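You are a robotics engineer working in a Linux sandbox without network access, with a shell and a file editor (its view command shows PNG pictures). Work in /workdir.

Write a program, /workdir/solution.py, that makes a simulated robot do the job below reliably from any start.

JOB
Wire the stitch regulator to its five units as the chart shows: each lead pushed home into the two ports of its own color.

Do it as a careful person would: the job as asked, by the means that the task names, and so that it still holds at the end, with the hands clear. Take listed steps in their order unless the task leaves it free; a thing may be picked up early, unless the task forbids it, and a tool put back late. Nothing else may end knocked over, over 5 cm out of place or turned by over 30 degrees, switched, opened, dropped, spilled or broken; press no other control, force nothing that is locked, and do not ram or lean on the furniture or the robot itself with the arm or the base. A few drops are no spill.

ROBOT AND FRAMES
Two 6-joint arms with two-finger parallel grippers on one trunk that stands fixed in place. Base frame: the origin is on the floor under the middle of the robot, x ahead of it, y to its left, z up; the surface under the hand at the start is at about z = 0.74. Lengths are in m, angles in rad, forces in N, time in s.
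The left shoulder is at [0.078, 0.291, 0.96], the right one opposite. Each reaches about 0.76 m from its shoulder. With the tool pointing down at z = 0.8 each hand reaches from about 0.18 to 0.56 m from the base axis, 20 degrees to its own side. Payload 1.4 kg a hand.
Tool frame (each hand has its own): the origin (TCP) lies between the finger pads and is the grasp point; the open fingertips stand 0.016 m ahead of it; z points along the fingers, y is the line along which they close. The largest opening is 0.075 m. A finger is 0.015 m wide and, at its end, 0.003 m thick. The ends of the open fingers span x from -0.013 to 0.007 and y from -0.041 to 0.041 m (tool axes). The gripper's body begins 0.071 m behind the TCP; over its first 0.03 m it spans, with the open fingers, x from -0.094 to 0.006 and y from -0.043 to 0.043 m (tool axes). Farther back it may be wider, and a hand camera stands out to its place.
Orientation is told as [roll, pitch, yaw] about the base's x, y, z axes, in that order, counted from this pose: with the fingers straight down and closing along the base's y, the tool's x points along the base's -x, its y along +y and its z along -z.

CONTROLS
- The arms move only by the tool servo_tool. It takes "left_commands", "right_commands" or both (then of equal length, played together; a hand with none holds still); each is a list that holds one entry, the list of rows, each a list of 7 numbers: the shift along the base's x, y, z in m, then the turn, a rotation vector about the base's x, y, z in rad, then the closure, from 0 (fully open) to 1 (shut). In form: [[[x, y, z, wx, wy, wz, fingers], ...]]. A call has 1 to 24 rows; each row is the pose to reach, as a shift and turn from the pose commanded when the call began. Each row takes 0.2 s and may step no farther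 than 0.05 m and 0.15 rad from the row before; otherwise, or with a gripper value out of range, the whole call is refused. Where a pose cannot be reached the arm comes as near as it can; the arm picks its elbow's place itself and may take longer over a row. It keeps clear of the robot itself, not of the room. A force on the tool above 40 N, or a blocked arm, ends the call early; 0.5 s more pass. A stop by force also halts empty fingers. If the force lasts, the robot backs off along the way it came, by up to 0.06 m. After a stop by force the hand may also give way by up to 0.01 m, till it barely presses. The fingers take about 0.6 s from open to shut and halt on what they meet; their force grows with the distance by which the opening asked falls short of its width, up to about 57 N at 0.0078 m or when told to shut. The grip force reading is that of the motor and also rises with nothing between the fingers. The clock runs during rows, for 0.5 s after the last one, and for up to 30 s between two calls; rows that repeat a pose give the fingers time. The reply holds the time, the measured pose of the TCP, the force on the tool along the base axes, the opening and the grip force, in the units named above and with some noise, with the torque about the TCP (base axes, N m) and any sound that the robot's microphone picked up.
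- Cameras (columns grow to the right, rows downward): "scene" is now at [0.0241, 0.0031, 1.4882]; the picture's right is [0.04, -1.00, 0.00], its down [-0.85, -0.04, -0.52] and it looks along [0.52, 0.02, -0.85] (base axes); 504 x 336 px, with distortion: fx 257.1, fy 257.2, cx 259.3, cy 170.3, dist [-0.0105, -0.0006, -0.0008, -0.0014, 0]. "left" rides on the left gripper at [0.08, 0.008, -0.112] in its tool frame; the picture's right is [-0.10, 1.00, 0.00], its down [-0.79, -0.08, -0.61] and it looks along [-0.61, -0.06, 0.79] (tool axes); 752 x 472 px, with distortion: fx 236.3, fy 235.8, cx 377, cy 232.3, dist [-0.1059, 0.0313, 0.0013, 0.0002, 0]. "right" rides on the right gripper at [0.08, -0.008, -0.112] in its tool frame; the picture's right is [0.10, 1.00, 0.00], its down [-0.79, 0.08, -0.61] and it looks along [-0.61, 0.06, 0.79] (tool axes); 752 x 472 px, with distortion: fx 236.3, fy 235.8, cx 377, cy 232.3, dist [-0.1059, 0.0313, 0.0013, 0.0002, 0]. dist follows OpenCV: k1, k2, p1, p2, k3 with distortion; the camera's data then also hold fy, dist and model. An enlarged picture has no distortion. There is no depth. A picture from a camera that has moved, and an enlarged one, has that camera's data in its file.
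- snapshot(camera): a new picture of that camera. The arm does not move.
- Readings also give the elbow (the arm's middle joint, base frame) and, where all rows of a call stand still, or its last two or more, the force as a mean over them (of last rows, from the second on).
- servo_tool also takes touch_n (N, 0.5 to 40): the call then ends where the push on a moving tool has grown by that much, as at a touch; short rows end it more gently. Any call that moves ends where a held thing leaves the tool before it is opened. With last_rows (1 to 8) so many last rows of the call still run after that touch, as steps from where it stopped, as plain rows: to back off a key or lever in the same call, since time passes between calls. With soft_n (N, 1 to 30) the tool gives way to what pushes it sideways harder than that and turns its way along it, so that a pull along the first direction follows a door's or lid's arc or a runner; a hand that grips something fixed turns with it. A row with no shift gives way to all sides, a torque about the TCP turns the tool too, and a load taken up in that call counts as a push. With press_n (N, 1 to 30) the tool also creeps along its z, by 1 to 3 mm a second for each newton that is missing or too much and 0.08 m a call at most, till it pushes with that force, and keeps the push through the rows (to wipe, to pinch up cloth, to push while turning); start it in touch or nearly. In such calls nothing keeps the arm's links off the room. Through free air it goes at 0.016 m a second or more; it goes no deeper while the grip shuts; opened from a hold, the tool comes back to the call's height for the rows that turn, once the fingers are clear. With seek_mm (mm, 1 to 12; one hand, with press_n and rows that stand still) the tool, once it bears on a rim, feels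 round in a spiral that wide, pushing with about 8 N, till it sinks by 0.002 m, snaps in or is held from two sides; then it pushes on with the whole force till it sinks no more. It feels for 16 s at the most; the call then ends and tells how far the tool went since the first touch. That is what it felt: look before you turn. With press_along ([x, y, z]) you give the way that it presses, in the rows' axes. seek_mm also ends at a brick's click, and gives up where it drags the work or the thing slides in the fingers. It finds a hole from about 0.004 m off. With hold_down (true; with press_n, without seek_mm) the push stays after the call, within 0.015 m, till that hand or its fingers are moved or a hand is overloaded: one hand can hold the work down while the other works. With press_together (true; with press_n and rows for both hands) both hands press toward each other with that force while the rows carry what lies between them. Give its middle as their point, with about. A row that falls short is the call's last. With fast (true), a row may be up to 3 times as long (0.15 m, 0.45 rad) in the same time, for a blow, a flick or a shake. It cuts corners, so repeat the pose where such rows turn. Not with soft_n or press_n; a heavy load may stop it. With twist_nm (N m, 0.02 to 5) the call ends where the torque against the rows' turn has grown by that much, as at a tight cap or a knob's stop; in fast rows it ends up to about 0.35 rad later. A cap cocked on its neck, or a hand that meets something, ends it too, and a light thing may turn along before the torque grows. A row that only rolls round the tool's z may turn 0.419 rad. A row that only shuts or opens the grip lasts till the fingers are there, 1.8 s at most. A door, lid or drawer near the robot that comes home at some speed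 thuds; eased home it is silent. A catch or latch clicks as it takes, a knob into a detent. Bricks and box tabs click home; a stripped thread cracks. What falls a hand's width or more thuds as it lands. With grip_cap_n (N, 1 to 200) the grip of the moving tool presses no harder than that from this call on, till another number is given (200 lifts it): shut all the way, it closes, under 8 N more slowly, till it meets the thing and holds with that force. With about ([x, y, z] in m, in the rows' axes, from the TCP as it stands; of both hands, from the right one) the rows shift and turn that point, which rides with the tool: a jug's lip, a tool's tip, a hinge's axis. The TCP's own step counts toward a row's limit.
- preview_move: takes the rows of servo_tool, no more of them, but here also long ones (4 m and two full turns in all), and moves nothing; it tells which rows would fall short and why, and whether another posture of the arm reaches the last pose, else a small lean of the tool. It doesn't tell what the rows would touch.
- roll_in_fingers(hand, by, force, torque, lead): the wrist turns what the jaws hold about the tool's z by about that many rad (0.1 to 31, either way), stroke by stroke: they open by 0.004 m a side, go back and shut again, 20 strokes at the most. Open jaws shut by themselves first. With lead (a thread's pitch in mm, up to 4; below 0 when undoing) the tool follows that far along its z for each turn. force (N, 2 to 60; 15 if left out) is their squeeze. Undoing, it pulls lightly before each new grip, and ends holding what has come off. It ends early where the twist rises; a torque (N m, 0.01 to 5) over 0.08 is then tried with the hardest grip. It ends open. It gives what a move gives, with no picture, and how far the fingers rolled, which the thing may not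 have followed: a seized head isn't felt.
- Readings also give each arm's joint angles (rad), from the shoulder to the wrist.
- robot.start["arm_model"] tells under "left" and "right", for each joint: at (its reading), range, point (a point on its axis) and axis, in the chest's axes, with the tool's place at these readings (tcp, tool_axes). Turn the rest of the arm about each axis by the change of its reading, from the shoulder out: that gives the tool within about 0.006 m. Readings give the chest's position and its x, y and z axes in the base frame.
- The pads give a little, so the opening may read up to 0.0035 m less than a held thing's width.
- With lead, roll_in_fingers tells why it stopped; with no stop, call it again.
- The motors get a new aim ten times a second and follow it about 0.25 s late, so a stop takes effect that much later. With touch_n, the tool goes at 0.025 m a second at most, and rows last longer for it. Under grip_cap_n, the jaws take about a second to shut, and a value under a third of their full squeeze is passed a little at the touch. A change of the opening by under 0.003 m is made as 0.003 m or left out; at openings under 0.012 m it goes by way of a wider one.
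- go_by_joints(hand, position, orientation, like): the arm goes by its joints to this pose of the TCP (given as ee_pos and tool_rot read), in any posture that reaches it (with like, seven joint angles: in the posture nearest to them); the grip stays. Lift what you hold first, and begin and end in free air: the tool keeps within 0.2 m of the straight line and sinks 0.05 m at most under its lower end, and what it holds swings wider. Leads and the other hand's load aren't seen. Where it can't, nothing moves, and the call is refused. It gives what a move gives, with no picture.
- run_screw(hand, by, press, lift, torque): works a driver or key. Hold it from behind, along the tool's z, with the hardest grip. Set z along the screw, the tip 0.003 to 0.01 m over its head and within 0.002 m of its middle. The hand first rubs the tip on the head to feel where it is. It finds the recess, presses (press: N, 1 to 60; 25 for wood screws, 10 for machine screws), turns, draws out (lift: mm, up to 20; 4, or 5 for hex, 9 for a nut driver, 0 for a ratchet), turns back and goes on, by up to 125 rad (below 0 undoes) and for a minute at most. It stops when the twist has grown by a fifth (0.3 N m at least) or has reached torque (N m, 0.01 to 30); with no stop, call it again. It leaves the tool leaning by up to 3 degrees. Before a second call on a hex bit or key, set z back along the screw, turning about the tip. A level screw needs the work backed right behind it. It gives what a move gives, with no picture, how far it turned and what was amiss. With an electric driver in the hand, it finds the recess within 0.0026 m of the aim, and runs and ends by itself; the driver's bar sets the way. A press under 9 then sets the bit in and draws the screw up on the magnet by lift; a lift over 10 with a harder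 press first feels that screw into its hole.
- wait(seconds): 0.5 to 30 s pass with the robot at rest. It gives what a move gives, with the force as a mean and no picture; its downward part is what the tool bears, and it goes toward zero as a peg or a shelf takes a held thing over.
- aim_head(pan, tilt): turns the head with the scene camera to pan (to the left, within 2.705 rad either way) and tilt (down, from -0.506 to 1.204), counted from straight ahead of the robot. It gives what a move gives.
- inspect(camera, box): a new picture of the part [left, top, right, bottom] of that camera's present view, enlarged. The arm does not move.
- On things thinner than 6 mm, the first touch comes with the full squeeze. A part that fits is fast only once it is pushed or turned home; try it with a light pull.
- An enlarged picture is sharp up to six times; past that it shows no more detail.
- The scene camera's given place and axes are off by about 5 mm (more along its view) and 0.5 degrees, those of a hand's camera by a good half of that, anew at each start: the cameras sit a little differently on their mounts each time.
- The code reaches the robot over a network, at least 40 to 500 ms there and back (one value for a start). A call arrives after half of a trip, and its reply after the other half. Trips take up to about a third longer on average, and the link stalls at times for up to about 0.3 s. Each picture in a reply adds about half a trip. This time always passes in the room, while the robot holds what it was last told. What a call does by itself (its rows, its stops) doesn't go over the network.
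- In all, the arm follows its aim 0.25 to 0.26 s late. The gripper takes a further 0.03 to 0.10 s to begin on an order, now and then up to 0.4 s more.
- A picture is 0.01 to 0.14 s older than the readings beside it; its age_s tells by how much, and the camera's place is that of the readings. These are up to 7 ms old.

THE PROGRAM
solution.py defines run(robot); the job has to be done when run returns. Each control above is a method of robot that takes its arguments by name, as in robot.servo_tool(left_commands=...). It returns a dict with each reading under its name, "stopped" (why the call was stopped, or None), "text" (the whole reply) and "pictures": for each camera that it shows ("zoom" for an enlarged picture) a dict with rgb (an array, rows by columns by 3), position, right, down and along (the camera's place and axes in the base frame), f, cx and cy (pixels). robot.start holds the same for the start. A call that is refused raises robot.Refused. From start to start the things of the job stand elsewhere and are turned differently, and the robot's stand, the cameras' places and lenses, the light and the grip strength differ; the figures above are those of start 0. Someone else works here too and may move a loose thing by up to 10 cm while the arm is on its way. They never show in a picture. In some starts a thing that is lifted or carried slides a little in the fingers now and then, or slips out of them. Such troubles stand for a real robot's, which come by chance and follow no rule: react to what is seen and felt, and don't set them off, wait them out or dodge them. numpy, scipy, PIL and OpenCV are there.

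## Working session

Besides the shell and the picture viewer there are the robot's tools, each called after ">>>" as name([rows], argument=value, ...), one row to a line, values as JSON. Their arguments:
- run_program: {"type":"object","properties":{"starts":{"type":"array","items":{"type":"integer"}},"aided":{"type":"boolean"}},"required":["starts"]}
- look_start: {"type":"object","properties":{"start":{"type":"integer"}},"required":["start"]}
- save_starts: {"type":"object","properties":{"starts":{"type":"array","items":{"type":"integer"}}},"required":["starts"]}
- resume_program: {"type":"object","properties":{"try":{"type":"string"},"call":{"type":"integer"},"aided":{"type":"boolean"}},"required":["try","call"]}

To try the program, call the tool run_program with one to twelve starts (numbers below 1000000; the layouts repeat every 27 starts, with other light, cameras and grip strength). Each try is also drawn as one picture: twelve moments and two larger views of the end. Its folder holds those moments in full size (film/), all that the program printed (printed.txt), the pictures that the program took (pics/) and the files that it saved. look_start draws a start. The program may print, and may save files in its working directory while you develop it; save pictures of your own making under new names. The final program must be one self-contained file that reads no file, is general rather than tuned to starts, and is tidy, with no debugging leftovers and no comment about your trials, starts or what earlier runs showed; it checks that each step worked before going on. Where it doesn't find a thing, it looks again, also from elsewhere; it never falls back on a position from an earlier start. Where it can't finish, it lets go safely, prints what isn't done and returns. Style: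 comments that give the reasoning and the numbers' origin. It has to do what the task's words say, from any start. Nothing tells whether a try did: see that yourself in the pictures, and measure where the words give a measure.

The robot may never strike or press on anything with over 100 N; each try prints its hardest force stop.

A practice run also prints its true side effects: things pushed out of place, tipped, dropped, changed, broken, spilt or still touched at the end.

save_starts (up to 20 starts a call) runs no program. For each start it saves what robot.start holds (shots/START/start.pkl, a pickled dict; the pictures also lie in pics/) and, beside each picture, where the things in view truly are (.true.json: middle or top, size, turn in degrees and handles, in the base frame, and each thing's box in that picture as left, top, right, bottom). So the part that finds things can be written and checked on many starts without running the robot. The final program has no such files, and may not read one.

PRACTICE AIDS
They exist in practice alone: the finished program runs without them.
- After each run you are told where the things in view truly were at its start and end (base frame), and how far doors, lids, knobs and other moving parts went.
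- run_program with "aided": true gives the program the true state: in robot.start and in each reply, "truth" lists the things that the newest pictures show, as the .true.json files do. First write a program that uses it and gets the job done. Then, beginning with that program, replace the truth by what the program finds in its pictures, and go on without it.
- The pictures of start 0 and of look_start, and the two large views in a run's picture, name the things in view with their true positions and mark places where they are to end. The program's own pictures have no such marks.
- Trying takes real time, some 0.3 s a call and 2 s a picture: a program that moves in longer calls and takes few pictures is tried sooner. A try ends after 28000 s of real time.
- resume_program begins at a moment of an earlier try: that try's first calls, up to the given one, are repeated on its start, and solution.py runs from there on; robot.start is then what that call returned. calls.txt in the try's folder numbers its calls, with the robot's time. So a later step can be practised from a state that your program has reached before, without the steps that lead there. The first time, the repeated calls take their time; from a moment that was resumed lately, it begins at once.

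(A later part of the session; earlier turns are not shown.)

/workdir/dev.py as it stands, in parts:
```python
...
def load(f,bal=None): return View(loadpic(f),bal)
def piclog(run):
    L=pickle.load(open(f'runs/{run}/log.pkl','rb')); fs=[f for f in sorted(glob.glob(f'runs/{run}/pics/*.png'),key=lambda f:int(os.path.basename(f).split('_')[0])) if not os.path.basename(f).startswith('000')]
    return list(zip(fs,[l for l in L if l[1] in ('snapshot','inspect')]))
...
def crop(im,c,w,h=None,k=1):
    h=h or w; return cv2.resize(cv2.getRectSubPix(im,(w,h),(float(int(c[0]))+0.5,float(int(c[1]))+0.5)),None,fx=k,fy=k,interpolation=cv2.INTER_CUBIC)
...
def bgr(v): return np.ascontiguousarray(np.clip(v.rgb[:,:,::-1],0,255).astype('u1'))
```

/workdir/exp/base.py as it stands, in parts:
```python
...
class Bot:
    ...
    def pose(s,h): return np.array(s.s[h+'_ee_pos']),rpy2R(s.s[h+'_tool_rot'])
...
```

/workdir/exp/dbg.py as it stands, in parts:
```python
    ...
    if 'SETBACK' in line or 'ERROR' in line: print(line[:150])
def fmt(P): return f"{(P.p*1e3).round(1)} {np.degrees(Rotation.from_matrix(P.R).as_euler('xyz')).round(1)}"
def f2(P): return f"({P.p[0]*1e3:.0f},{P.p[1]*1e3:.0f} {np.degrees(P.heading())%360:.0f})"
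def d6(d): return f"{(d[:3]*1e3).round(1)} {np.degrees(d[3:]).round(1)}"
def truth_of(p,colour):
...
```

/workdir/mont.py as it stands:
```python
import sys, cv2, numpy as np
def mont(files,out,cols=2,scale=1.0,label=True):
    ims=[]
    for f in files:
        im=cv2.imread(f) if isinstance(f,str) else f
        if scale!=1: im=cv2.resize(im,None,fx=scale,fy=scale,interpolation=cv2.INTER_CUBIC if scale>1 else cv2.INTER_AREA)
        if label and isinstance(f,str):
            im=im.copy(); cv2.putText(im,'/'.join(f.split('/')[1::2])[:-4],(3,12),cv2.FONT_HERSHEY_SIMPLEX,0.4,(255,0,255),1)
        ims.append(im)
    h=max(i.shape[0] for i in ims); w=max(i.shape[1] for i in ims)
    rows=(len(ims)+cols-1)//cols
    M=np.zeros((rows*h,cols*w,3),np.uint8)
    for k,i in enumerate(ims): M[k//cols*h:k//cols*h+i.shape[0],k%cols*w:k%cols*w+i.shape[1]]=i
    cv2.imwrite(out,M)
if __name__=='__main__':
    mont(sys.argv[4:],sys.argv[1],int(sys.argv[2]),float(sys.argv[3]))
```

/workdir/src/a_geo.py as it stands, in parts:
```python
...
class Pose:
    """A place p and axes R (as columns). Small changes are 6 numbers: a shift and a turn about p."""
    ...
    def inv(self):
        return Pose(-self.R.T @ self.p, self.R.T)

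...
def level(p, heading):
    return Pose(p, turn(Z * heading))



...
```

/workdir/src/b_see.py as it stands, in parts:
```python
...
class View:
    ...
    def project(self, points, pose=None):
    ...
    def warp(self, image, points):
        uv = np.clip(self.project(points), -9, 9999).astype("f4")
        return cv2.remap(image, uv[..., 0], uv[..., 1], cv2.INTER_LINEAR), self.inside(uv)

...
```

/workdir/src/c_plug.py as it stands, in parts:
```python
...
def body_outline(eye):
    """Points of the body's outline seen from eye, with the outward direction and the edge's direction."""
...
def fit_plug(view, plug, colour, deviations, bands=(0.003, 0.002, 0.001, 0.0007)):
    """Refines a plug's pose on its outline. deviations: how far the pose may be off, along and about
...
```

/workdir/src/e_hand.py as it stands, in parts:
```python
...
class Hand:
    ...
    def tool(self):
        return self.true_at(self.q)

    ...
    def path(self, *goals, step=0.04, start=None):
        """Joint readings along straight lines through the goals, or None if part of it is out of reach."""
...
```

```bash
cd /workdir && for s in 0 1 4; do echo == $s; grep -E "STEP|LAYOUT|SETB|ERR|fingers|!" runs/020_start$s/notes.txt | cut -c1-230; done
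```

```text
== 0
11 LAYOUT t=8 bla:(-188,361 162)1.6(-214,282 162)1.5(-293,-332 90)0.8 yel:(-73,86 211)1.9(-117,158 212)1.9 gre:(-59,-68 174)1.8(-51,15 175)1.7 blu:(-211,-117 168)1.8(-229,-199 166)1.8 red:(-98,-411 216)1.9(-148,-344 216)1.9
11 STEP 3.5 right yellow (-73,86 211) B 35 -> (-112,-8 270)
14 right fingers [-1.  -1.  -2.2] [ 0.1  0.  -0. ] 0.93
35 LAYOUT t=49 bla:(-188,361 162)1.6(-214,282 162)1.5(-293,-332 90)0.8 yel:(-116,19 250)1.9(-118,156 203)1.9 gre:(-59,-68 174)1.8(-51,15 177)1.8 blu:(-211,-117 168)1.8(-229,-199 166)1.8 red:(-98,-411 216)1.9(-148,-344 216)1.9
35 STEP 4.6 right red (-148,-344 216) B 15 -> (-147,-188 105)
50 LAYOUT t=77 bla:(-188,361 162)1.6(-214,282 162)1.5(-293,-393 271)0.8 yel:(-116,19 250)1.9(-118,156 203)1.9 gre:(-59,-68 174)1.8(-51,15 177)1.7 blu:(-211,-117 168)1.8(-229,-199 167)1.8 red:(-98,-411 217)1.9(-145,-189 129)1.9
50 STEP 4.2 right red (-98,-411 217) B 15 -> (-137,-379 285)
65 LAYOUT t=105 bla:(-188,361 162)1.6(-214,282 162)1.5(-293,-332 90)0.8 yel:(-116,19 250)1.9(-118,156 203)1.9 gre:(-59,-68 174)1.8(-51,15 177)1.7 blu:(-211,-117 168)1.8(-229,-199 167)1.7 red:(-139,-375 235)1.9(-147,-184 160)1.9
65 STEP 6.4 left green (-51,15 177) B 25 -> (-178,73 120)
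68 left fingers [-0.7  2.8 -2.5] [ 0.  -0.  -0.1] 0.99
89 LAYOUT t=142 bla:(-188,361 162)1.6(-214,282 162)1.6(-46,481 198)1.1 yel:(-120,155 194)1.9(-105,71 187)1.6 gre:(-177,66 142)1.9(-73,-63 233)1.9(-44,-24 65)0.7 blu:(-211,-117 168)1.8(-229,-199 167)1.8 red:(-139,-375 235)1.9(-147,
89 STEP 3.5 left yellow (-120,155 194) B 15 -> (-90,283 75)
104 LAYOUT t=170 bla:(-188,361 162)1.6(-214,282 162)1.6(-46,483 196)1.1 yel:(-88,277 108)1.9(-105,71 188)1.6 gre:(-177,66 142)1.9(-73,-63 233)1.9(-44,-24 66)0.7 blu:(-211,-117 168)1.8(-229,-199 167)1.8 red:(-139,-375 235)1.9(-147,
104 STEP 5.4 left yellow (-88,277 108) B 15 -> (-90,284 75)
119 LAYOUT t=197 bla:(-188,361 162)1.6(-214,282 162)1.6(-49,479 197)1.0 yel:(-91,276 107)1.9(-105,71 187)1.6 gre:(-177,66 142)1.9(-73,-63 233)1.9(-44,-24 66)0.7 blu:(-211,-117 168)1.8(-229,-199 167)1.8 red:(-139,-375 235)1.9(-147,
119 STEP 5.4 left yellow (-91,276 107) B 15 -> (-90,283 75)
134 LAYOUT t=224 bla:(-188,361 162)1.6(-214,282 162)1.6(-45,481 197)1.0 yel:(-87,278 106)1.9(-105,71 188)1.6 gre:(-177,66 142)1.9(-73,-63 233)1.9(-44,-24 66)0.7 blu:(-211,-117 168)1.8(-229,-199 167)1.8 red:(-139,-375 235)1.9(-147,
134 STEP 5.4 left yellow (-87,278 106) B 15 -> (-90,284 75)
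== 1
11 LAYOUT t=7 bla:(-68,358 169)1.7(-84,276 170)1.7(-292,-372 91)1.0 yel:(-79,128 201)1.9(-110,206 202)1.9(-51,137 15)0.5 gre:(-168,-33 216)1.9(-218,34 216)1.9 blu:(-87,-84 210)1.9(-45,-157 210)1.9(-21,-150 8)1.1 red:(-46,-310 185)
11 STEP 5.2 left blue (-87,-84 210) B 15 -> (-135,61 105)
14 left fingers [-0.   2.7  4.3] [ 0.  -0.  -0.1] 0.77
35 LAYOUT t=41 bla:(-68,358 169)1.7(-84,276 170)1.7(-292,-371 91)1.0 yel:(-79,128 202)1.9(-110,206 202)1.9(-51,137 15)0.5 gre:(-168,-33 216)1.9(-218,34 216)1.9 blu:(-75,-148 274)1.9(-133,53 140)1.9 red:(-46,-310 185)1.9(-37,-393 1
35 STEP 4.7 left blue (-75,-148 274) A 25 -> (-79,-202 315)
58 LAYOUT t=68 bla:(-68,358 169)1.7(-84,276 170)1.7(-292,-373 91)1.1 yel:(-79,128 201)1.9(-110,206 202)1.9(-51,137 15)0.5 gre:(-218,34 216)1.9(-168,-33 216)1.9 blu:(-133,48 140)1.9(-86,-180 301)1.9 red:(-46,-310 185)1.9(-37,-393 1
58 STEP 1.3 right blue (-86,-180 301) A 35 -> 8
61 right fingers [-1.4 -0.1 -2.6] [-0.   0.   0.1] 0.94
98 LAYOUT t=115 bla:(-68,358 169)1.7(-84,276 170)1.7(-292,-372 91)1.0 yel:(-79,128 202)1.9(-110,206 202)1.9 gre:(-168,-33 216)1.9(-218,34 216)1.9 blu:(-133,41 139)1.9 red:(-46,-310 185)1.9(-37,-393 185)1.9
98 STEP 5.0 left blue (-133,41 139) B 15 -> (-228,-57 135)
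113 LAYOUT t=135 bla:(-68,358 169)1.7(-84,276 170)1.7(-292,-371 91)1.0 yel:(-79,128 201)1.9(-110,206 201)1.9 gre:(-168,-33 216)1.9(-218,34 216)1.9 blu:(-222,-59 177)1.8 red:(-46,-310 185)1.9(-37,-393 185)1.9
113 STEP 4.6 left blue (-222,-59 177) B 15 -> (-80,-25 60)
116   ! servo_tool None ["left hand out of reach, approached as far as the arm can: row 3 (row 3: the arm would meet the robot's body; short by 0.004 m and 0.0 rad)"]
116 SETBACK out of reach
121 LAYOUT t=145 bla:(-68,358 169)1.7(-84,276 170)1.7(-292,-372 91)1.0 yel:(-79,128 202)1.9(-110,206 202)1.9 gre:(-218,34 216)1.9(-168,-33 216)1.9 blu:(-222,-59 177)1.8 red:(-46,-310 185)1.9(-37,-393 185)1.9
121 STEP 5.8 right blue (-222,-62 177) B 15 -> (-207,-78 135)
126   ! servo_tool None ["right hand out of reach, approached as far as the arm can: row 1 (row 1: the arm would meet the robot's body; short by 0.005 m and 0.0 rad)"]
126 SETBACK out of reach
131 LAYOUT t=158 bla:(-68,358 169)1.7(-84,276 170)1.6(-292,-372 91)1.0 yel:(-79,128 202)1.9(-110,206 202)1.9 gre:(-168,-33 216)1.9(-218,34 216)1.9 blu:(-222,-59 177)1.8 red:(-46,-310 185)1.9(-37,-393 185)1.9
131 STEP 6.6 left blue (-219,-58 177) B 15 -> (-80,-25 60)
134   ! servo_tool None ["left hand out of reach, approached as far as the arm can: row 3 (row 3: the arm would meet the robot's body; short by 0.003 m and 0.0 rad)"]
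134 SETBACK out of reach
139 LAYOUT t=170 bla:(-68,358 169)1.7(-84,276 170)1.7(-292,-372 91)1.0 yel:(-79,128 202)1.9(-110,206 202)1.9 gre:(-168,-33 216)1.9(-218,34 216)1.9 blu:(-222,-59 177)1.8 red:(-46,-310 185)1.9(-37,-393 185)1.9
139 STEP 7.9 right blue (-221,-61 177) B 15 -> (-207,-78 135)
142   ! servo_tool None ["right hand out of reach, approached as far as the arm can: row 3 (row 3: the arm would meet the robot's body; short by 0.003 m and 0.0 rad)"]
142 SETBACK out of reach
== 4
11 LAYOUT t=7 bla:(-145,355 170)1.7(-161,273 170)1.6(-120,253 344)0.8 yel:(-62,93 163)1.9(-85,13 163)1.9 gre:(-141,-45 204)1.8(-178,31 204)1.8 blu:(-130,-131 170)1.8(-144,-214 169)1.8 red:(-191,-262 174)1.9(-198,-346 174)1.9
11 STEP 3.4 left yellow (-62,93 163) B 25 -> (-84,195 75)
14 left fingers [-1.8  1.8  4.2] [ 0.1 -0.  -0.1] 0.86
35 LAYOUT t=42 bla:(-145,355 170)1.7(-161,273 170)1.6(-39,487 196)1.0 yel:(-86,13 165)1.9(-85,194 77)1.8 gre:(-141,-45 204)1.8(-177,31 204)1.8 blu:(-130,-131 170)1.8(-144,-214 169)1.8 red:(-191,-262 174)1.9(-198,-346 174)1.9
35 STEP 0.7 left yellow (-85,194 77) A 35 -> 1
70 LAYOUT t=89 bla:(-145,355 170)1.7(-161,273 170)1.6(-19,253 155)1.0 yel:(-89,17 188)1.7(-31,248 150)0.8 gre:(-141,-45 204)1.8(-178,31 204)1.8 blu:(-131,-131 170)1.8(-144,-214 169)1.8 red:(-191,-262 174)1.9(-198,-346 174)1.9
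70 STEP 3.8 left yellow (-89,17 188) B 15 -> (-170,99 255)
85 LAYOUT t=112 bla:(-145,355 170)1.7(-161,273 170)1.6(-39,484 197)1.0 yel:(-183,95 223)1.9(-32,248 152)0.8 gre:(-141,-45 204)1.8(-178,31 204)1.8 blu:(-131,-131 170)1.8(-144,-214 169)1.8 red:(-191,-262 174)1.9(-198,-346 174)1.9
85 STEP 4.0 left yellow (-183,95 223) A 15 -> (-80,115 285)
101 LAYOUT t=136 bla:(-145,355 170)1.7(-161,273 170)1.6(-40,489 197)1.0 yel:(-89,111 288)1.9(-32,248 153)0.8 gre:(-141,-45 204)1.8(-178,30 204)1.8 blu:(-131,-131 170)1.8(-144,-214 169)1.8 red:(-191,-262 174)1.9(-198,-346 174)1.9
101 STEP 1.4 left yellow (-89,111 288) A 35 -> 4
132 LAYOUT t=177 bla:(-145,355 170)1.7(-161,273 170)1.6(-35,488 191)0.9 yel:(-37,254 221)0.7 gre:(-141,-45 204)1.8(-178,31 204)1.8 blu:(-130,-131 170)1.8(-144,-214 169)1.8 red:(-191,-262 174)1.9(-198,-346 174)1.9
132 STEP 4.3 left blue (-130,-131 170) B 15 -> (-224,-78 120)
147 LAYOUT t=200 bla:(-145,355 170)1.7(-161,273 170)1.6(-42,485 192)0.9 yel:(-38,254 221)0.7 gre:(-141,-45 204)1.8(-177,31 204)1.8 blu:(-145,-215 171)1.9(-215,-85 150)1.8 red:(-191,-262 174)1.9(-198,-346 174)1.9
147 STEP 3.3 left green (-141,-45 204) A 15 -> (-114,-151 270)
163 LAYOUT t=226 bla:(-145,355 170)1.7(-161,273 170)1.6(-38,485 195)1.0 yel:(-38,254 221)0.7 gre:(-113,-144 263)1.9(-178,31 204)1.8 blu:(-145,-215 171)1.8(-215,-85 150)1.8 red:(-191,-262 174)1.9(-198,-346 174)1.9
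163 STEP 1.5 left green (-113,-144 263) A 35 -> 2
```

```bash
cd /workdir && ls runs/020_start3/pics | grep png | head -24 | tr '\n' ' '; ls runs/020_start3/pics | grep -c png; head -30 runs/020_start3/calls.txt | cut -c1-100; python3 - <<'E'
import pickle
L,P,M=pickle.load(open('/workdir/runs/020_start3/log.pkl','rb'))
print([p[0] for p in P][:24],len(P))
E
```

```text
000_left.png 000_right.png 000_scene.png 007_scene.png 008_zoom.png 009_zoom.png 010_zoom.png 011_zoom.png 012_zoom.png 015_left.png 016_zoom.png 018_left.png 021_left.png 023_left.png 026_zoom.png 028_zoom.png 030_zoom.png 039_zoom.png 040_zoom.png 041_zoom.png 044_right.png 045_zoom.png 047_right.png 049_right.png 96
1 2.2 s servo_tool
2 3.0 s go_by_joints
3 5.1 s servo_tool
4 5.9 s go_by_joints
5 7.1 s aim_head
6 7.2 s snapshot
7 7.7 s inspect
8 7.8 s inspect
9 8.2 s inspect
10 8.8 s inspect
11 9.6 s inspect
12 13.5 s servo_tool
13 13.6 s snapshot
14 13.8 s inspect
15 16.2 s servo_tool
16 16.3 s snapshot
17 18.6 s servo_tool
18 18.7 s snapshot
19 21.5 s servo_tool
20 21.6 s snapshot
21 23.7 s servo_tool
22 23.8 s inspect
23 25.4 s servo_tool
24 25.6 s inspect
25 27.1 s servo_tool
26 27.2 s inspect
27 28.6 s servo_tool
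28 34.1 s servo_tool
29 35.7 s servo_tool
30 37.0 s servo_tool
[6, 7, 8, 9, 10, 11, 13, 14, 16, 18, 20, 22, 24, 26, 33, 34, 35, 37, 38, 40, 42, 44, 46, 48] 93
```

```bash
cd /workdir && cat >> dev.py <<'E'
def fmt(P): return f"{(P.p*1e3).round(1)} {np.degrees(Rotation.from_matrix(P.R).as_euler('xyz')).round(1)}"
def d6(d): return f"{(d[:3]*1e3).round(1)} {np.degrees(d[3:]).round(1)}"
class Run:
    def __init__(s,name):
        s.dir='/workdir/runs/'+name; s.log,P,s.moves=pickle.load(open(s.dir+'/log.pkl','rb'))
        fs=[f for f in sorted(glob.glob(s.dir+'/pics/*.png'),key=lambda f:int(os.path.basename(f).split('_')[0])) if not os.path.basename(f).startswith('000_')]
        fs=fs[len(fs)-len(P):] if len(fs)>len(P) else fs
        s.P={p[0]:(f,)+p[1:] for p,f in zip(P,fs)}; s.notes=open(s.dir+'/notes.txt').read().split('\n')
        w=[l for l in s.notes if ' row [' in l]
        if w:
            a=np.array(w[0].split('row')[1].replace('[',' ').replace(']',' ').split(),float); s.row=level(a[:3]/1e3,np.radians(a[5]))
    def view(s,n):
        f,name,p,R,tp,tR,bal=s.P[n]; v=load(f,bal); v.pose=Pose(p,R); v.tool=tp is not None and Pose(tp,tR); v.file=f; return v
    def truth(s,n):
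        for l in s.log[:n][::-1]:
            if l[3].get('truth'): return l[3]['truth']
    def top(s,n,step=0.001,z=0.745):
        xs=s.row.p[0]+np.arange(0.06,-0.32,-step); ys=s.row.p[1]+np.arange(0.52,-0.52,-step)
        G=np.stack([*np.meshgrid(xs,ys,indexing='ij'),np.full((len(xs),len(ys)),z)],-1); out=np.zeros(G.shape,'u1')
        for k in (n-2,n,n-1):
            v=s.view(k); im,seen=v.warp(bgr(v),G); out[seen]=im[seen]
        cv2.putText(out,f'{os.path.basename(s.dir)} {n}',(3,14),cv2.FONT_HERSHEY_SIMPLEX,0.5,(255,0,255),1); return out
    def layouts(s): return [int(l.split()[0]) for l in s.notes if ' LAYOUT' in l]
E
cat > /tmp/v.py <<'E'
exec(open('/workdir/dev.py').read())
R=Run('020_start3'); R4=Run('020_start4')
ims=[R.top(n,0.0013) for n in R.layouts()[1:]]+[R4.top(n,0.0013) for n in R4.layouts()[1:6]]
mont(ims,'/tmp/m.png',2)
mont([bgr(R.view(n)) for n in (80,83,87,139,169,174)],'/tmp/m2.png',3,0.85)
E
python3 /tmp/v.py
```

```text
(no output)
```

View /tmp/m.png

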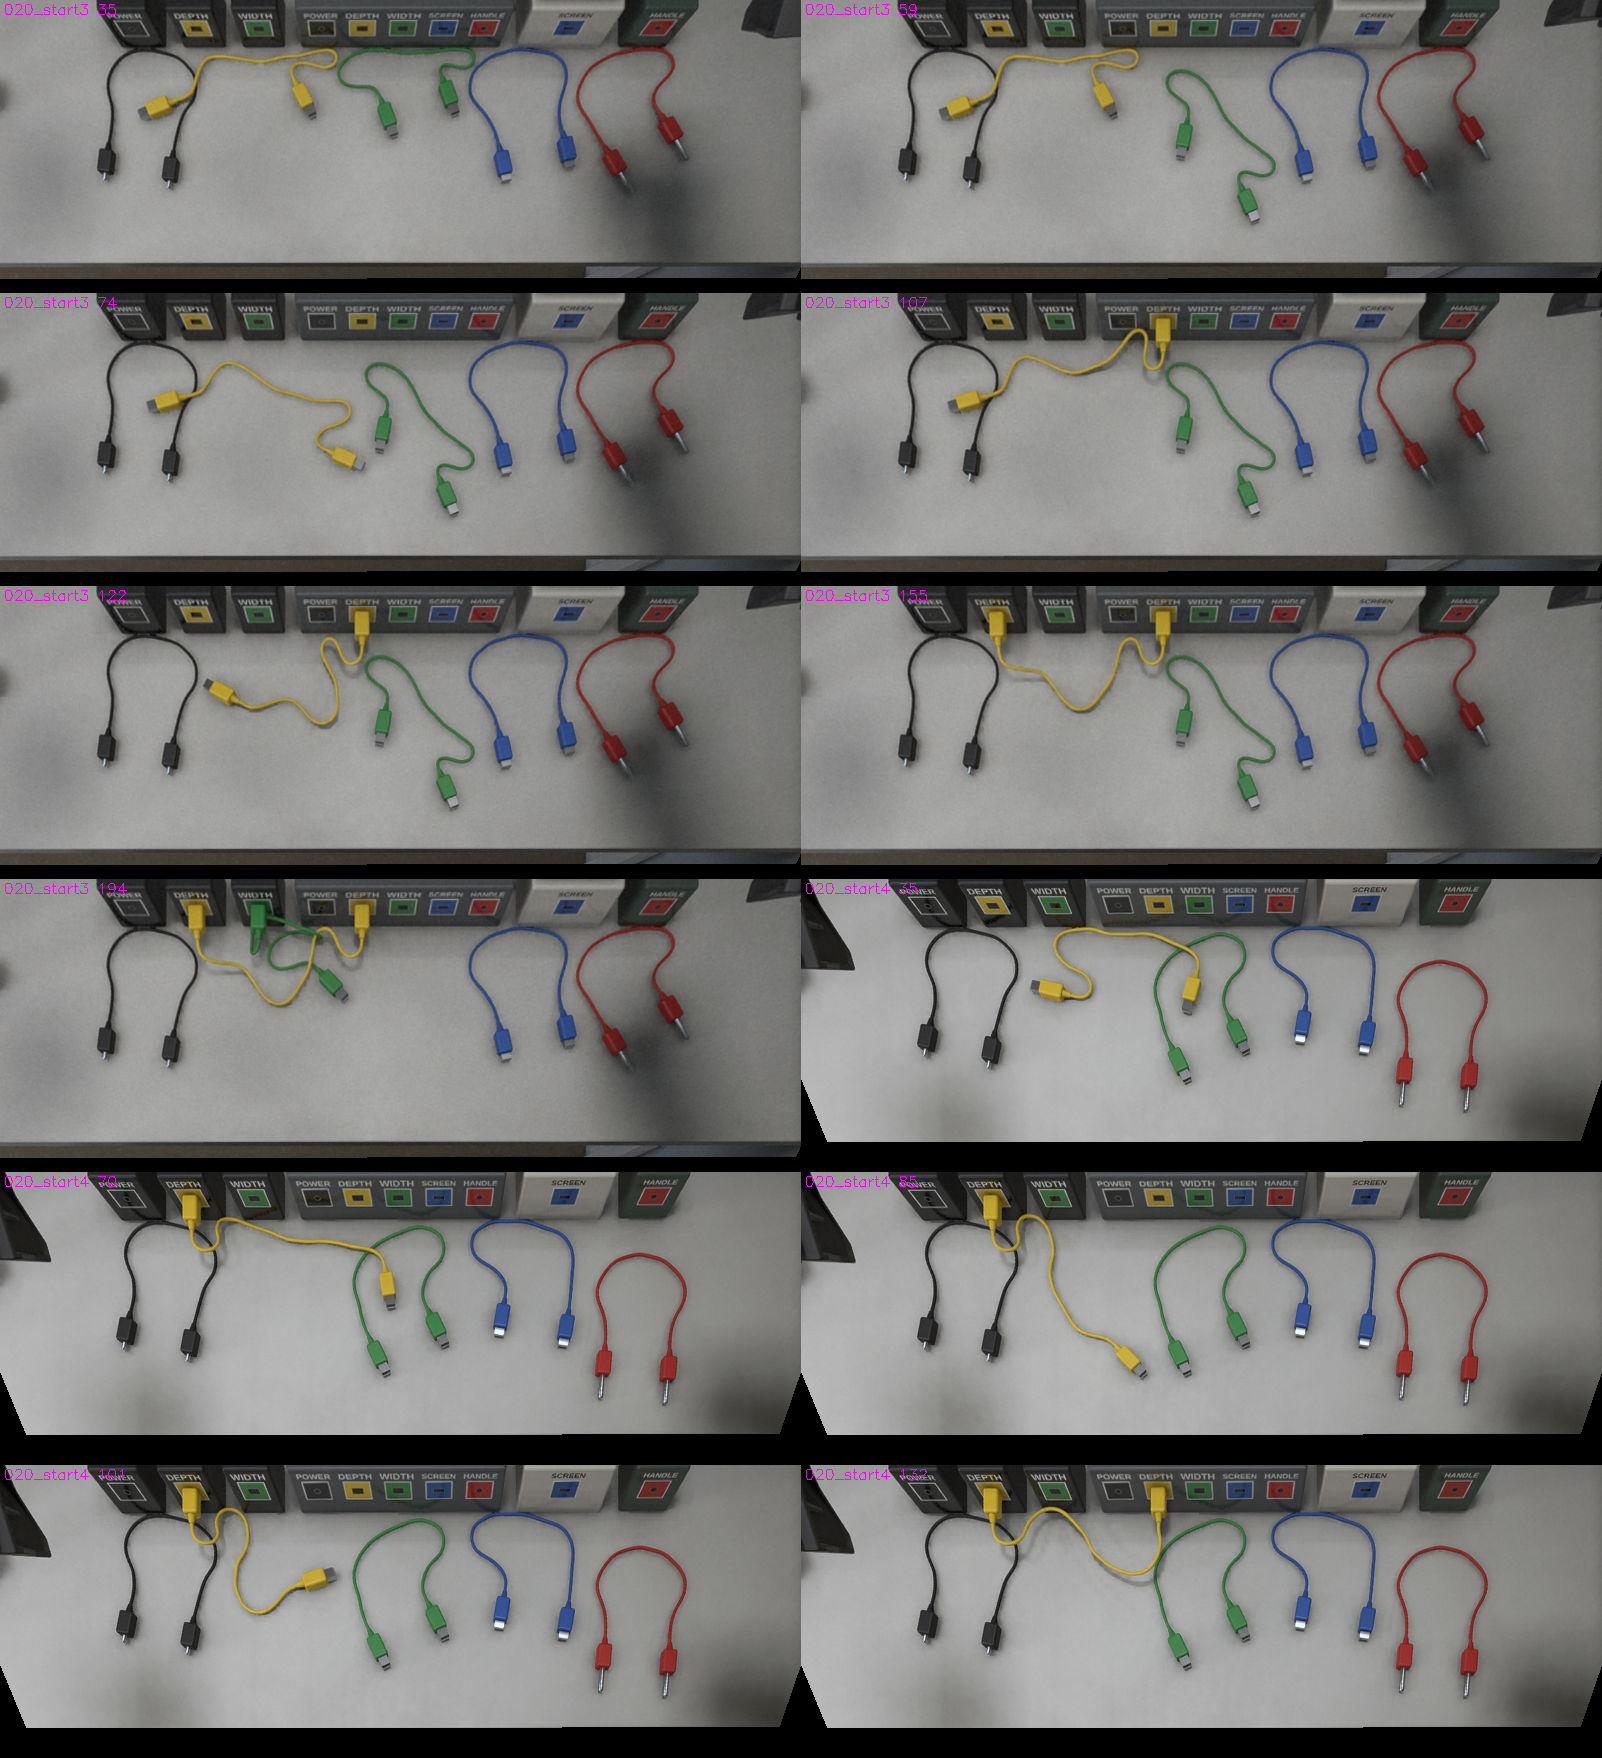

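View /tmp/m2.png

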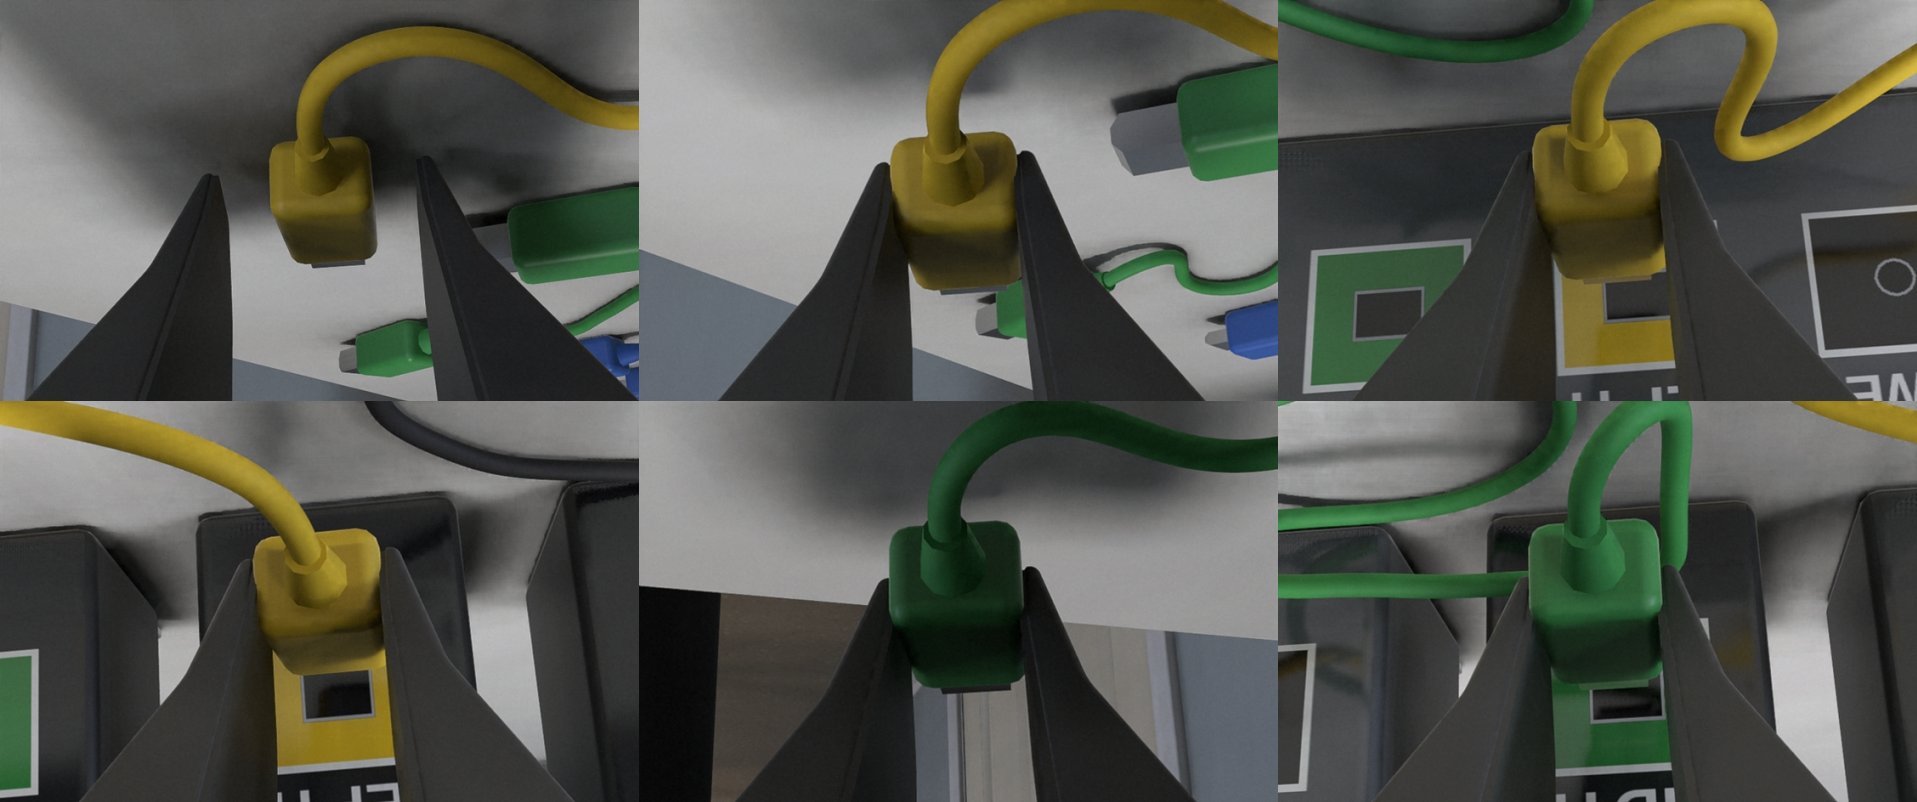

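```bash
cd /workdir && cat > /tmp/v.py <<'E'
exec(open('/workdir/dev.py').read())
R=Run('020_start3')
ims=[]
for n,c,h in ((83,'yellow',(-5.4,17.9,-34)),(87,'yellow',(-5.4,17.9,-34)),(135,'yellow',(-5.8,19.7,-39.4)),(139,'yellow',(-5.8,19.7,-39.4)),(169,'green',(-2.5,17.4,-33.4)),(174,'green',(-2.5,17.4,-33.4))):
    v=R.view(n); held=Pose([h[0]/1e3,0,h[1]/1e3],Rotation.from_euler('xyz',[180,h[2],180],degrees=True).as_matrix())
    P=v.tool@held
    f,share,cov=fit_plug(v,P,c,[0.002,0.001,0.002,0.01,0.05,0.02]); pts,edge,nor,err=fit_plug.last
    print(n,d6(P.inv()@f-level([0,0,0],0)),share,np.sqrt(np.diag(cov))*1e3)
    k=3; cen=v.project(P.p); im=crop(bgr(v),cen,200,220,k); o=np.array([int(cen[0])-99,int(cen[1])-109])-0.5
    for u in v.project(P(body_outline(P.inv()(v.pose.p))[0])): cv2.circle(im,tuple(np.int32((u-o)*k)),1,(255,0,255),-1)
    for u in edge: cv2.circle(im,tuple(np.int32((u-o)*k)),1,(255,255,0),-1)
    ims.append(im)
mont(ims,'/tmp/m.png',3)
E
python3 /tmp/v.py
```

```text
83 [ 4.4 -0.9 -0.3] [-0.2 -1.9 -1.1] 0.85 [0.3768 0.0402 0.1547 5.4103 5.6534 2.8066]
87 [ 3.4 -0.8  0.4] [-0.7 -4.8 -1.2] 0.7375 [0.464  0.0454 0.1948 6.0506 6.8186 3.3642]
135 [ 0.2 -0.7  1.3] [-0.7 -0.9 -1.1] 0.821917808219178 [0.4966 0.0527 0.1557 6.5074 5.3305 3.9501]
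139 [-1.3 -0.7  1.6] [ 0.3 -0.5 -1.9] 0.8932038834951457 [0.3519 0.028  0.1058 4.562  4.6094 2.6202]
169 [-0.9 -0.2  0.7] [ 0.7  0.  -0.6] 0.7777777777777778 [0.4205 0.0467 0.1941 6.459  6.1973 3.2167]
174 [-2.4 -0.   1.8] [ 0.5 -3.1 -0.7] 0.7083333333333334 [0.4761 0.0552 0.2193 6.6262 6.9304 3.9381]
```

View /tmp/m.png

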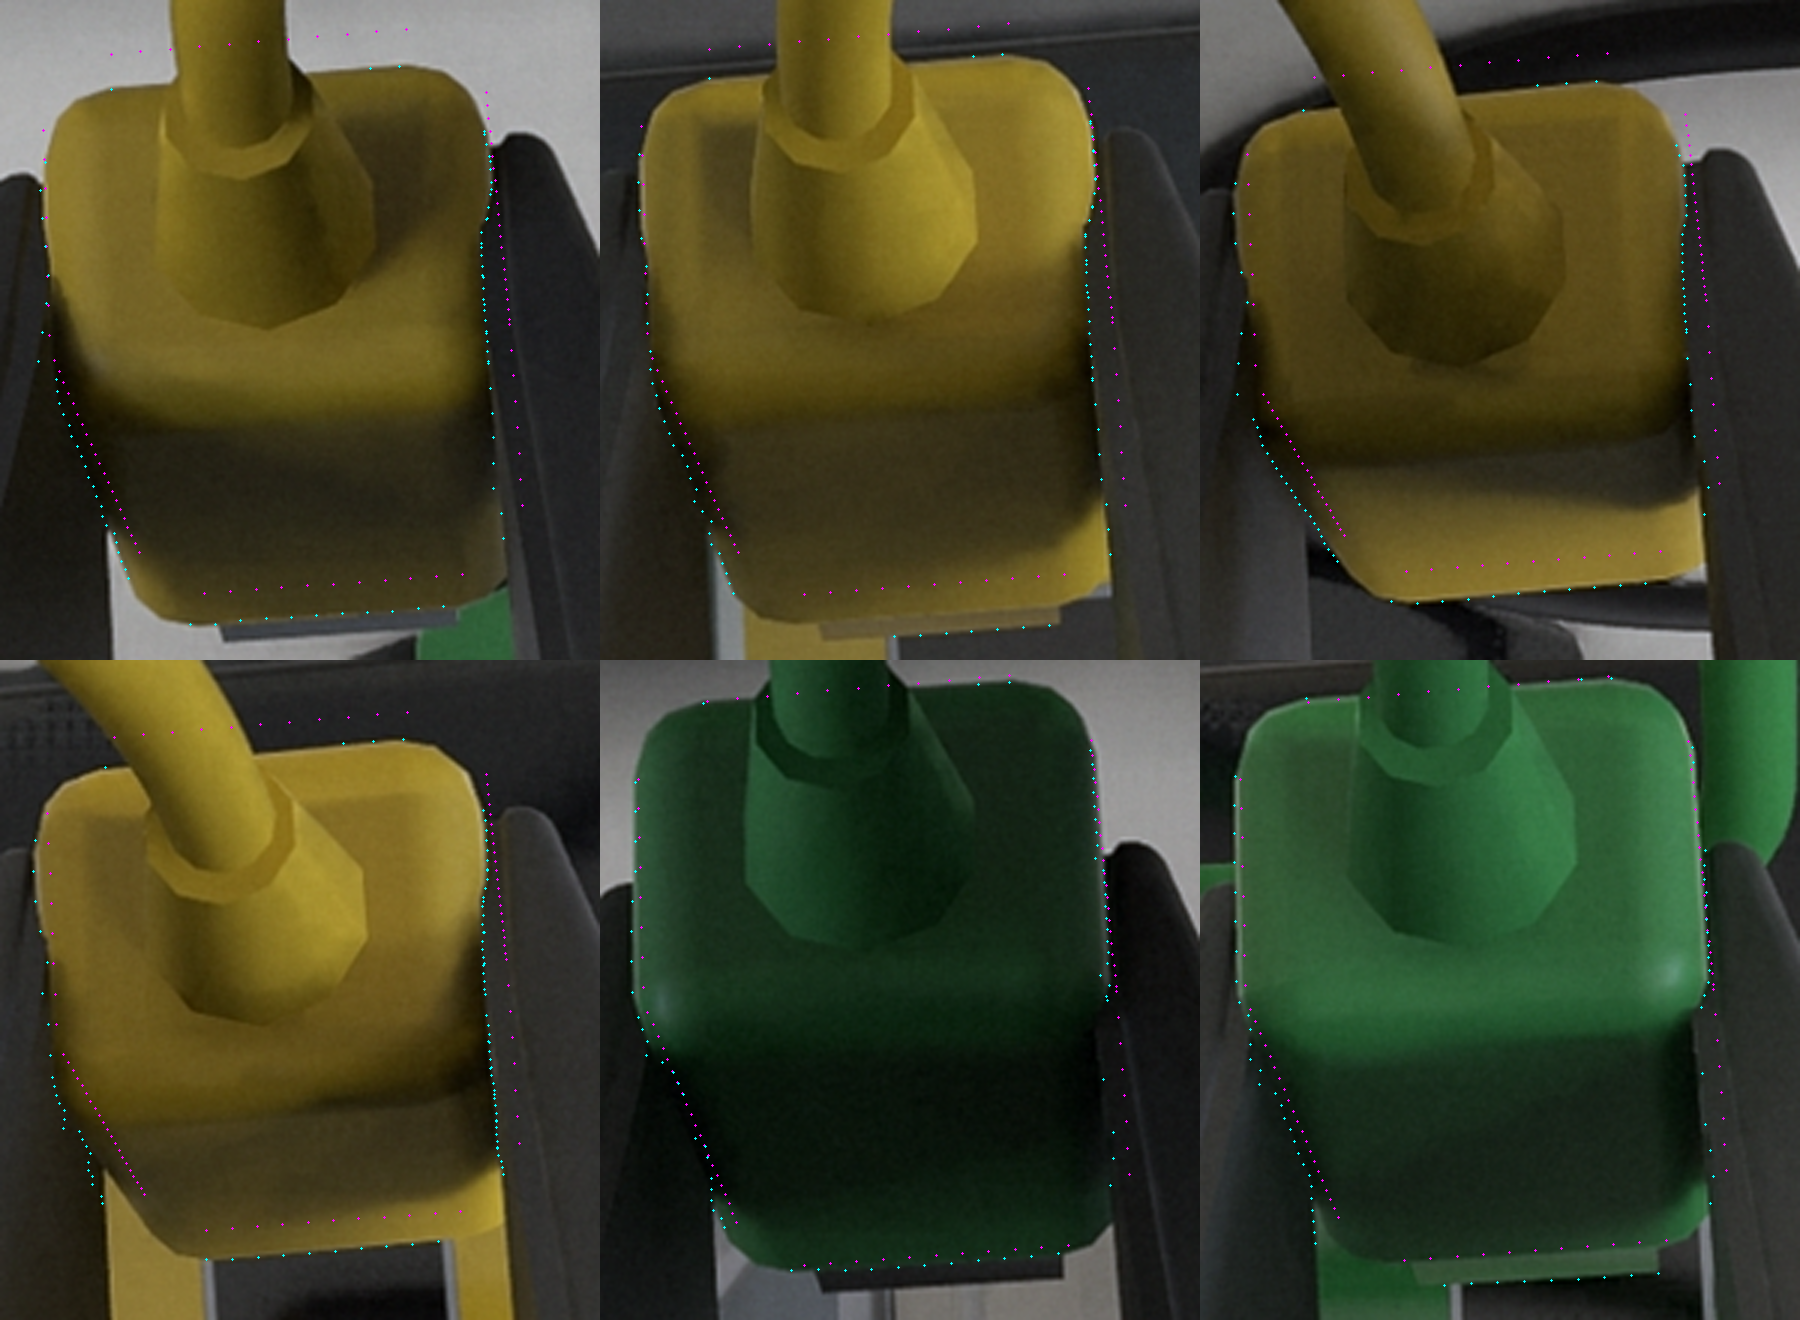

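```bash
cd /workdir && grep -hE "hold|  at |  in |slid|scrub|push|released|STEP.* A 35" runs/020_start1/notes.txt runs/020_start4/notes.txt | cut -c1-150; cat > an14.py <<'E'
exec(open('/workdir/dev.py').read())
import sys
M=[m for r in sys.argv[1:] for m in Run(r).moves]
for lo,hi in ((0.0006,0.005),(0.005,0.02),(0.02,0.06),(0.06,9)):
  for d in (1,-1):
    out=[]
    for j in range(6):
        e=[]
        for n,name,start,path,way,q,lead in M:
            if way[j]!=d: continue
            P=np.r_[start[j],path[:,j]]*d; k=len(P)-1
            while k>0 and P[k-1]<=P[k]+3e-4: k-=1
            if lo<P[-1]-P[k]<hi: e.append((path[-1][j]-q[j])*d*1e3)
        out.append(f"{np.median(e):5.1f}±{np.subtract(*np.percentile(e,[84,16]))/2:4.1f}({len(e):3d})" if e else ' '*15)
    print(lo,d,*out)
L=np.array([m[-1] for m in M])*1e3; print(np.percentile(L,[16,50,84],axis=0).round(1).reshape(3,-1))
E
python3 an14.py 020_start0 020_start1 020_start3 020_start4
```

```text
58 STEP 1.3 right blue (-86,-180 301) A 35 -> 8
76   hold [-0.5  0.3  1. ] [-0.3  0.9  0.4] 0.92 0.0171
80   hold [-0.1  0.   0.1] [-0.2 -0.6  0.6] 0.7 0.0169
81   at 14 [-12.5   2.6   1.7] [-0.3 -1.1  0.7] [-2.9 -0.5  0.6]  true [-12.   7.   2.] -90.0 90
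83   at 4 [-3.7 -0.4  0.9] [-0.  -0.3  0.2] [-1.9 -1.   0.9]  true [-3.  4.  1.] -91.0 89
85   in [ 1.8  0.9 -0.1] [-0.2  0.2  0.3] [-3.3 -0.8  0.1]  true [3. 6. 1.] -91.0 89
87   push 8 [ 4.4  0.9 -0.2] [-0.3  0.4  0.7] [-5.1  0.7  3.9]  true [5. 5. 1.] -90.0 88
89   push 14 [ 6.3  0.7 -0.3] [0.  0.5 0.4] [-6.9 -1.7  2.5]  true [7. 5. 1.] -90.0 88
91   push 20 [10.8  0.6 -0.4] [-0.1 -0.3  0.7] [-3.9  0.1  3.6] snap true [12.  5.  0.] -90.0 89
94   released true [11.  5.  0.] -90.0 90
35 STEP 0.7 left yellow (-85,194 77) A 35 -> 1
44   hold [ 0.5 -0.2 -0.1] [-0.2  0.3  0.7] 0.95 0.017
48   hold [-2.5  0.   1.2] [ 0.1 -1.2 -0.9] 0.81 0.017
49   at 14 [-14.3   0.1   3.1] [ 0.5 -1.4 -1.1] [-1.7 -0.2  0.4]  true [-16.   2.   2.] -89.0 90
51   at 4 [-5.4  0.4 -1.1] [ 0.1  0.3 -0.3] [-3.   0.7  0.4]  true [-7.  2. -2.] -89.0 88
53   in [-0.2  0.3 -1.1] [-0.1  0.5 -0. ] [-2.3 -0.7  0.1]  true [-2.  2. -2.] -89.0 88
55   slid [ 0.6 -0.2 -0.4] [-0.2  0.2 -0.1] [-6.9  0.9  1.4]  true [-1.  1. -1.] -89.0 88
57   slid [ 0.7 -0.2 -0.3] [ 0.   0.1 -0.1] [-5.8 -1.1  1.5]  true [-1.  1. -1.] -89.0 88
59   scrubbed [ 1.7 -1.   1.2] [-0.3 -0.  -0.1] [-2.5 -0.4 -0.6]  true [ 0. -0.  1.] -89.0 89
61   push 8 [ 6.9 -0.6  1.1] [-0.1  0.1 -0.2] [-5.9  0.4  3.4]  true [5. 1. 0.] -89.0 89
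63   push 14 [12.1 -0.5  1.1] [ 0.1  0.  -0.4] [-6.2 -1.2  0.6] snap true [10.  1.  0.] -89.0 89
66   released true [10.  1.  0.] -90.0 89
101 STEP 1.4 left yellow (-89,111 288) A 35 -> 4
110   hold [ 3.3 -0.2 -1.3] [-0.3 -1.3  0.7] 0.81 0.017
114   hold [ 3.1 -0.1 -0.1] [ 0.2 -0.5 -0.2] 0.81 0.017
115   at 14 [-13.7  -2.7  -0.9] [ 0.7 -0.2 -0.6] [-3.   2.5  0.7]  true [-23.  -1.   0.] -91.0 89
117   at 4 [-4.8 -0.7  0. ] [ 0.2  0.  -0.4] [-2.5  1.1  1.2]  true [-14.   1.   1.] -90.0 89
119   in [ 2.9  0.9 -0.1] [-0.1  0.1 -0.1] [-3.3  1.2 -0.2]  true [-6.  2.  1.] -90.0 89
121   push 8 [12.1 -0.3 -0.1] [-0.3 -0.6 -0.7] [-1.  -0.6 -1. ]  true [3. 1. 1.] -91.0 89
123   push 14 [14.3 -0.3 -0.2] [ 0.2 -0.1 -0.7] [-6.5  1.7 -1.4]  true [5. 1. 1.] -91.0 88
125   push 20 [18.5  0.  -0.1] [-0.3 -0.8 -0.1] [-5.5  0.3 -2. ] snap true [9. 1. 0.] -90.0 89
128   released true [9. 1. 0.] -90.0 89
163 STEP 1.5 left green (-113,-144 263) A 35 -> 2
176   hold [-1.  -0.1 -0.5] [-0.1  0.9  0.9] 0.84 0.0166
180   hold [-1.9  0.3  1. ] [-0.2 -1.2  0. ] 0.85 0.0166
181   at 14 [-16.3  -0.4   0.7] [-0.3 -1.5  0.2] [-4.8  0.1  1.9]  true [-18.  -0.   0.] -91.0 90
183   at 4 [-3.1 -0.9  1.4] [-0.2 -0.3 -0. ] [-2.8 -0.9  2.4]  true [-5. -0.  1.] -91.0 89
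185   in [ 0.4  0.2 -0.8] [-0.   0.2  0.1] [-3.6  0.   0.8]  true [-1.  1. -1.] -91.0 88
187   slid [ 0.7  0.3 -0.4] [ 0.   0.1 -0.1] [-7.3  0.   0.5]  true [-1.  1. -1.] -91.0 89
189   slid [1.8 0.5 1.3] [ 0.1  0.1 -0.1] [-4.4  0.3 -0.8]  true [0. 1. 1.] -91.0 89
191   push 8 [6.8 0.6 1.2] [ 0.2  0.3 -0.4] [-3.9 -0.2  0.1]  true [5. 1. 1.] -91.0 89
193   push 14 [12.1  0.5  1.1] [ 0.1 -0.1  0. ] [-6.2  1.2  2.3] snap true [10.  1.  0.] -91.0 89
196   released true [10.  1.  0.] -90.0 89
0.0006 1  -0.1± 1.4( 29)  -9.8± 0.0(  1)   5.6± 2.2(  3)  -0.4± 2.0(  4)  -0.4± 3.0( 51)  -0.1± 2.8( 15)
0.0006 -1  -0.7± 2.2( 23)                  -2.1± 2.4(  7)  -2.3± 2.2(  2)  -1.7± 3.2( 29)  -2.6± 4.2( 18)
0.005 1   0.6± 2.8( 27)   0.7± 5.6( 10)  -0.7± 5.7( 44)  -3.0± 4.2( 11)   1.6± 2.0( 24)   1.2± 3.0( 35)
0.005 -1   1.0± 2.4( 20)  -1.8± 7.1(  3)  -0.0± 5.0(  8)  -2.1± 2.8(  9)   0.4± 4.2( 33)   1.2± 3.1( 27)
0.02 1  -0.2± 1.6( 13)  -0.2± 3.5( 93)   0.2± 3.8( 39)  -3.7± 6.9( 13)  -0.6± 2.6( 11)   0.9± 2.8(  6)
0.02 -1   2.0± 1.9(  9)   4.4± 4.7( 15)  -2.5± 6.1( 52)   1.2± 7.6( 39)  -0.1± 2.5( 18)  -1.8± 2.6( 14)
0.06 1  -0.0± 2.3( 56)   0.4± 3.7( 82)   0.2± 6.2( 65)   0.6± 5.5( 77)   1.6± 4.1( 34)  -1.0± 3.3( 55)
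0.06 -1   1.0± 3.5( 62)   2.1± 7.4( 72)   1.4± 4.4( 57)   0.1± 5.6(118)   1.1± 4.3( 40)  -0.3± 3.9( 70)
[[  1.3  11.    3.7   7.6   5.3   4.7  -5.4 -15.9 -13.5 -13.9 -10.2  -8.4]
 [  3.   13.4   7.2   9.5   7.3   6.6  -3.1 -11.9 -10.6 -10.4  -8.4  -7.1]
 [  4.4  16.4  10.   11.8   9.5   8.7  -1.1  -7.5  -8.   -6.9  -5.8  -4. ]]
```

```bash
cd /workdir && cat > an15.py <<'E'
exec(open('/workdir/dev.py').read())
import sys
M=[m+(r,) for r in sys.argv[1:] for m in Run(r).moves]
for slow in (1,0):
  for d in (1,-1):
    out=[];out2=[]
    for j in range(6):
        e=[]
        for n,name,start,path,way,q,lead,r in M:
            if way[j]!=d or abs(q[j]-start[j])<0.004: continue
            prev=path[-4] if len(path)>3 else start
            if (np.abs(path[-1]-prev).max()<0.045)!=slow: continue
            miss=path[-1][j]-q[j]; e.append((miss*1e3,(miss+lead[(1-d)//2,j])*1e3))
        e=np.array(e); f=lambda a:f"{np.median(a):5.1f}±{np.subtract(*np.percentile(a,[84,16]))/2:4.1f}({len(a):3d})" if len(a) else ' '*15
        out.append(f(e[:,0]) if len(e) else ' '*15); out2.append(f(e[:,1]) if len(e) else ' '*15)
    print('slow' if slow else 'fast',d,'miss',*out); print('slow' if slow else 'fast',d,'lag ',*out2)
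E
python3 an15.py 020_start0 020_start1 020_start3 020_start4
```

```text
slow 1 miss   0.1± 2.0( 26)  -0.1± 3.8(100)  -1.1± 5.2( 65)  -1.3± 5.0( 30)  -1.6± 2.6( 31)  -0.2± 3.1( 40)
slow 1 lag    3.3± 1.7( 26)  14.1± 3.3(100)   6.1± 4.0( 65)   7.7± 4.7( 30)   6.1± 3.2( 31)   6.5± 2.8( 40)
slow -1 miss  -0.9± 2.6( 46)  -7.5± 5.9( 18)   0.2± 4.5( 43)  -0.4± 6.7( 81)   2.6± 4.2( 33)   0.8± 3.6( 41)
slow -1 lag   -4.5± 2.6( 46) -19.5± 5.2( 18) -10.0± 3.9( 43) -10.9± 5.6( 81)  -6.2± 3.8( 33)  -7.1± 3.3( 41)
fast 1 miss  -0.2± 2.6( 73)  -0.1± 3.6( 85)   1.0± 5.6( 77)   0.4± 5.3( 73)  -0.2± 4.1( 57)  -0.6± 3.1( 57)
fast 1 lag    2.5± 2.2( 73)  13.2± 4.0( 85)   7.4± 5.1( 77)   9.6± 4.1( 73)   8.1± 3.1( 57)   6.2± 2.9( 57)
fast -1 miss  -0.2± 3.7( 54)  -1.7± 7.3( 71)   0.4± 5.6( 79)   0.3± 5.2( 84)  -0.4± 3.8( 65)   0.5± 4.0( 78)
fast -1 lag   -3.8± 3.4( 54) -12.2± 7.3( 71) -10.4± 5.3( 79)  -9.8± 5.3( 84)  -8.9± 3.5( 65)  -6.7± 3.0( 78)
```

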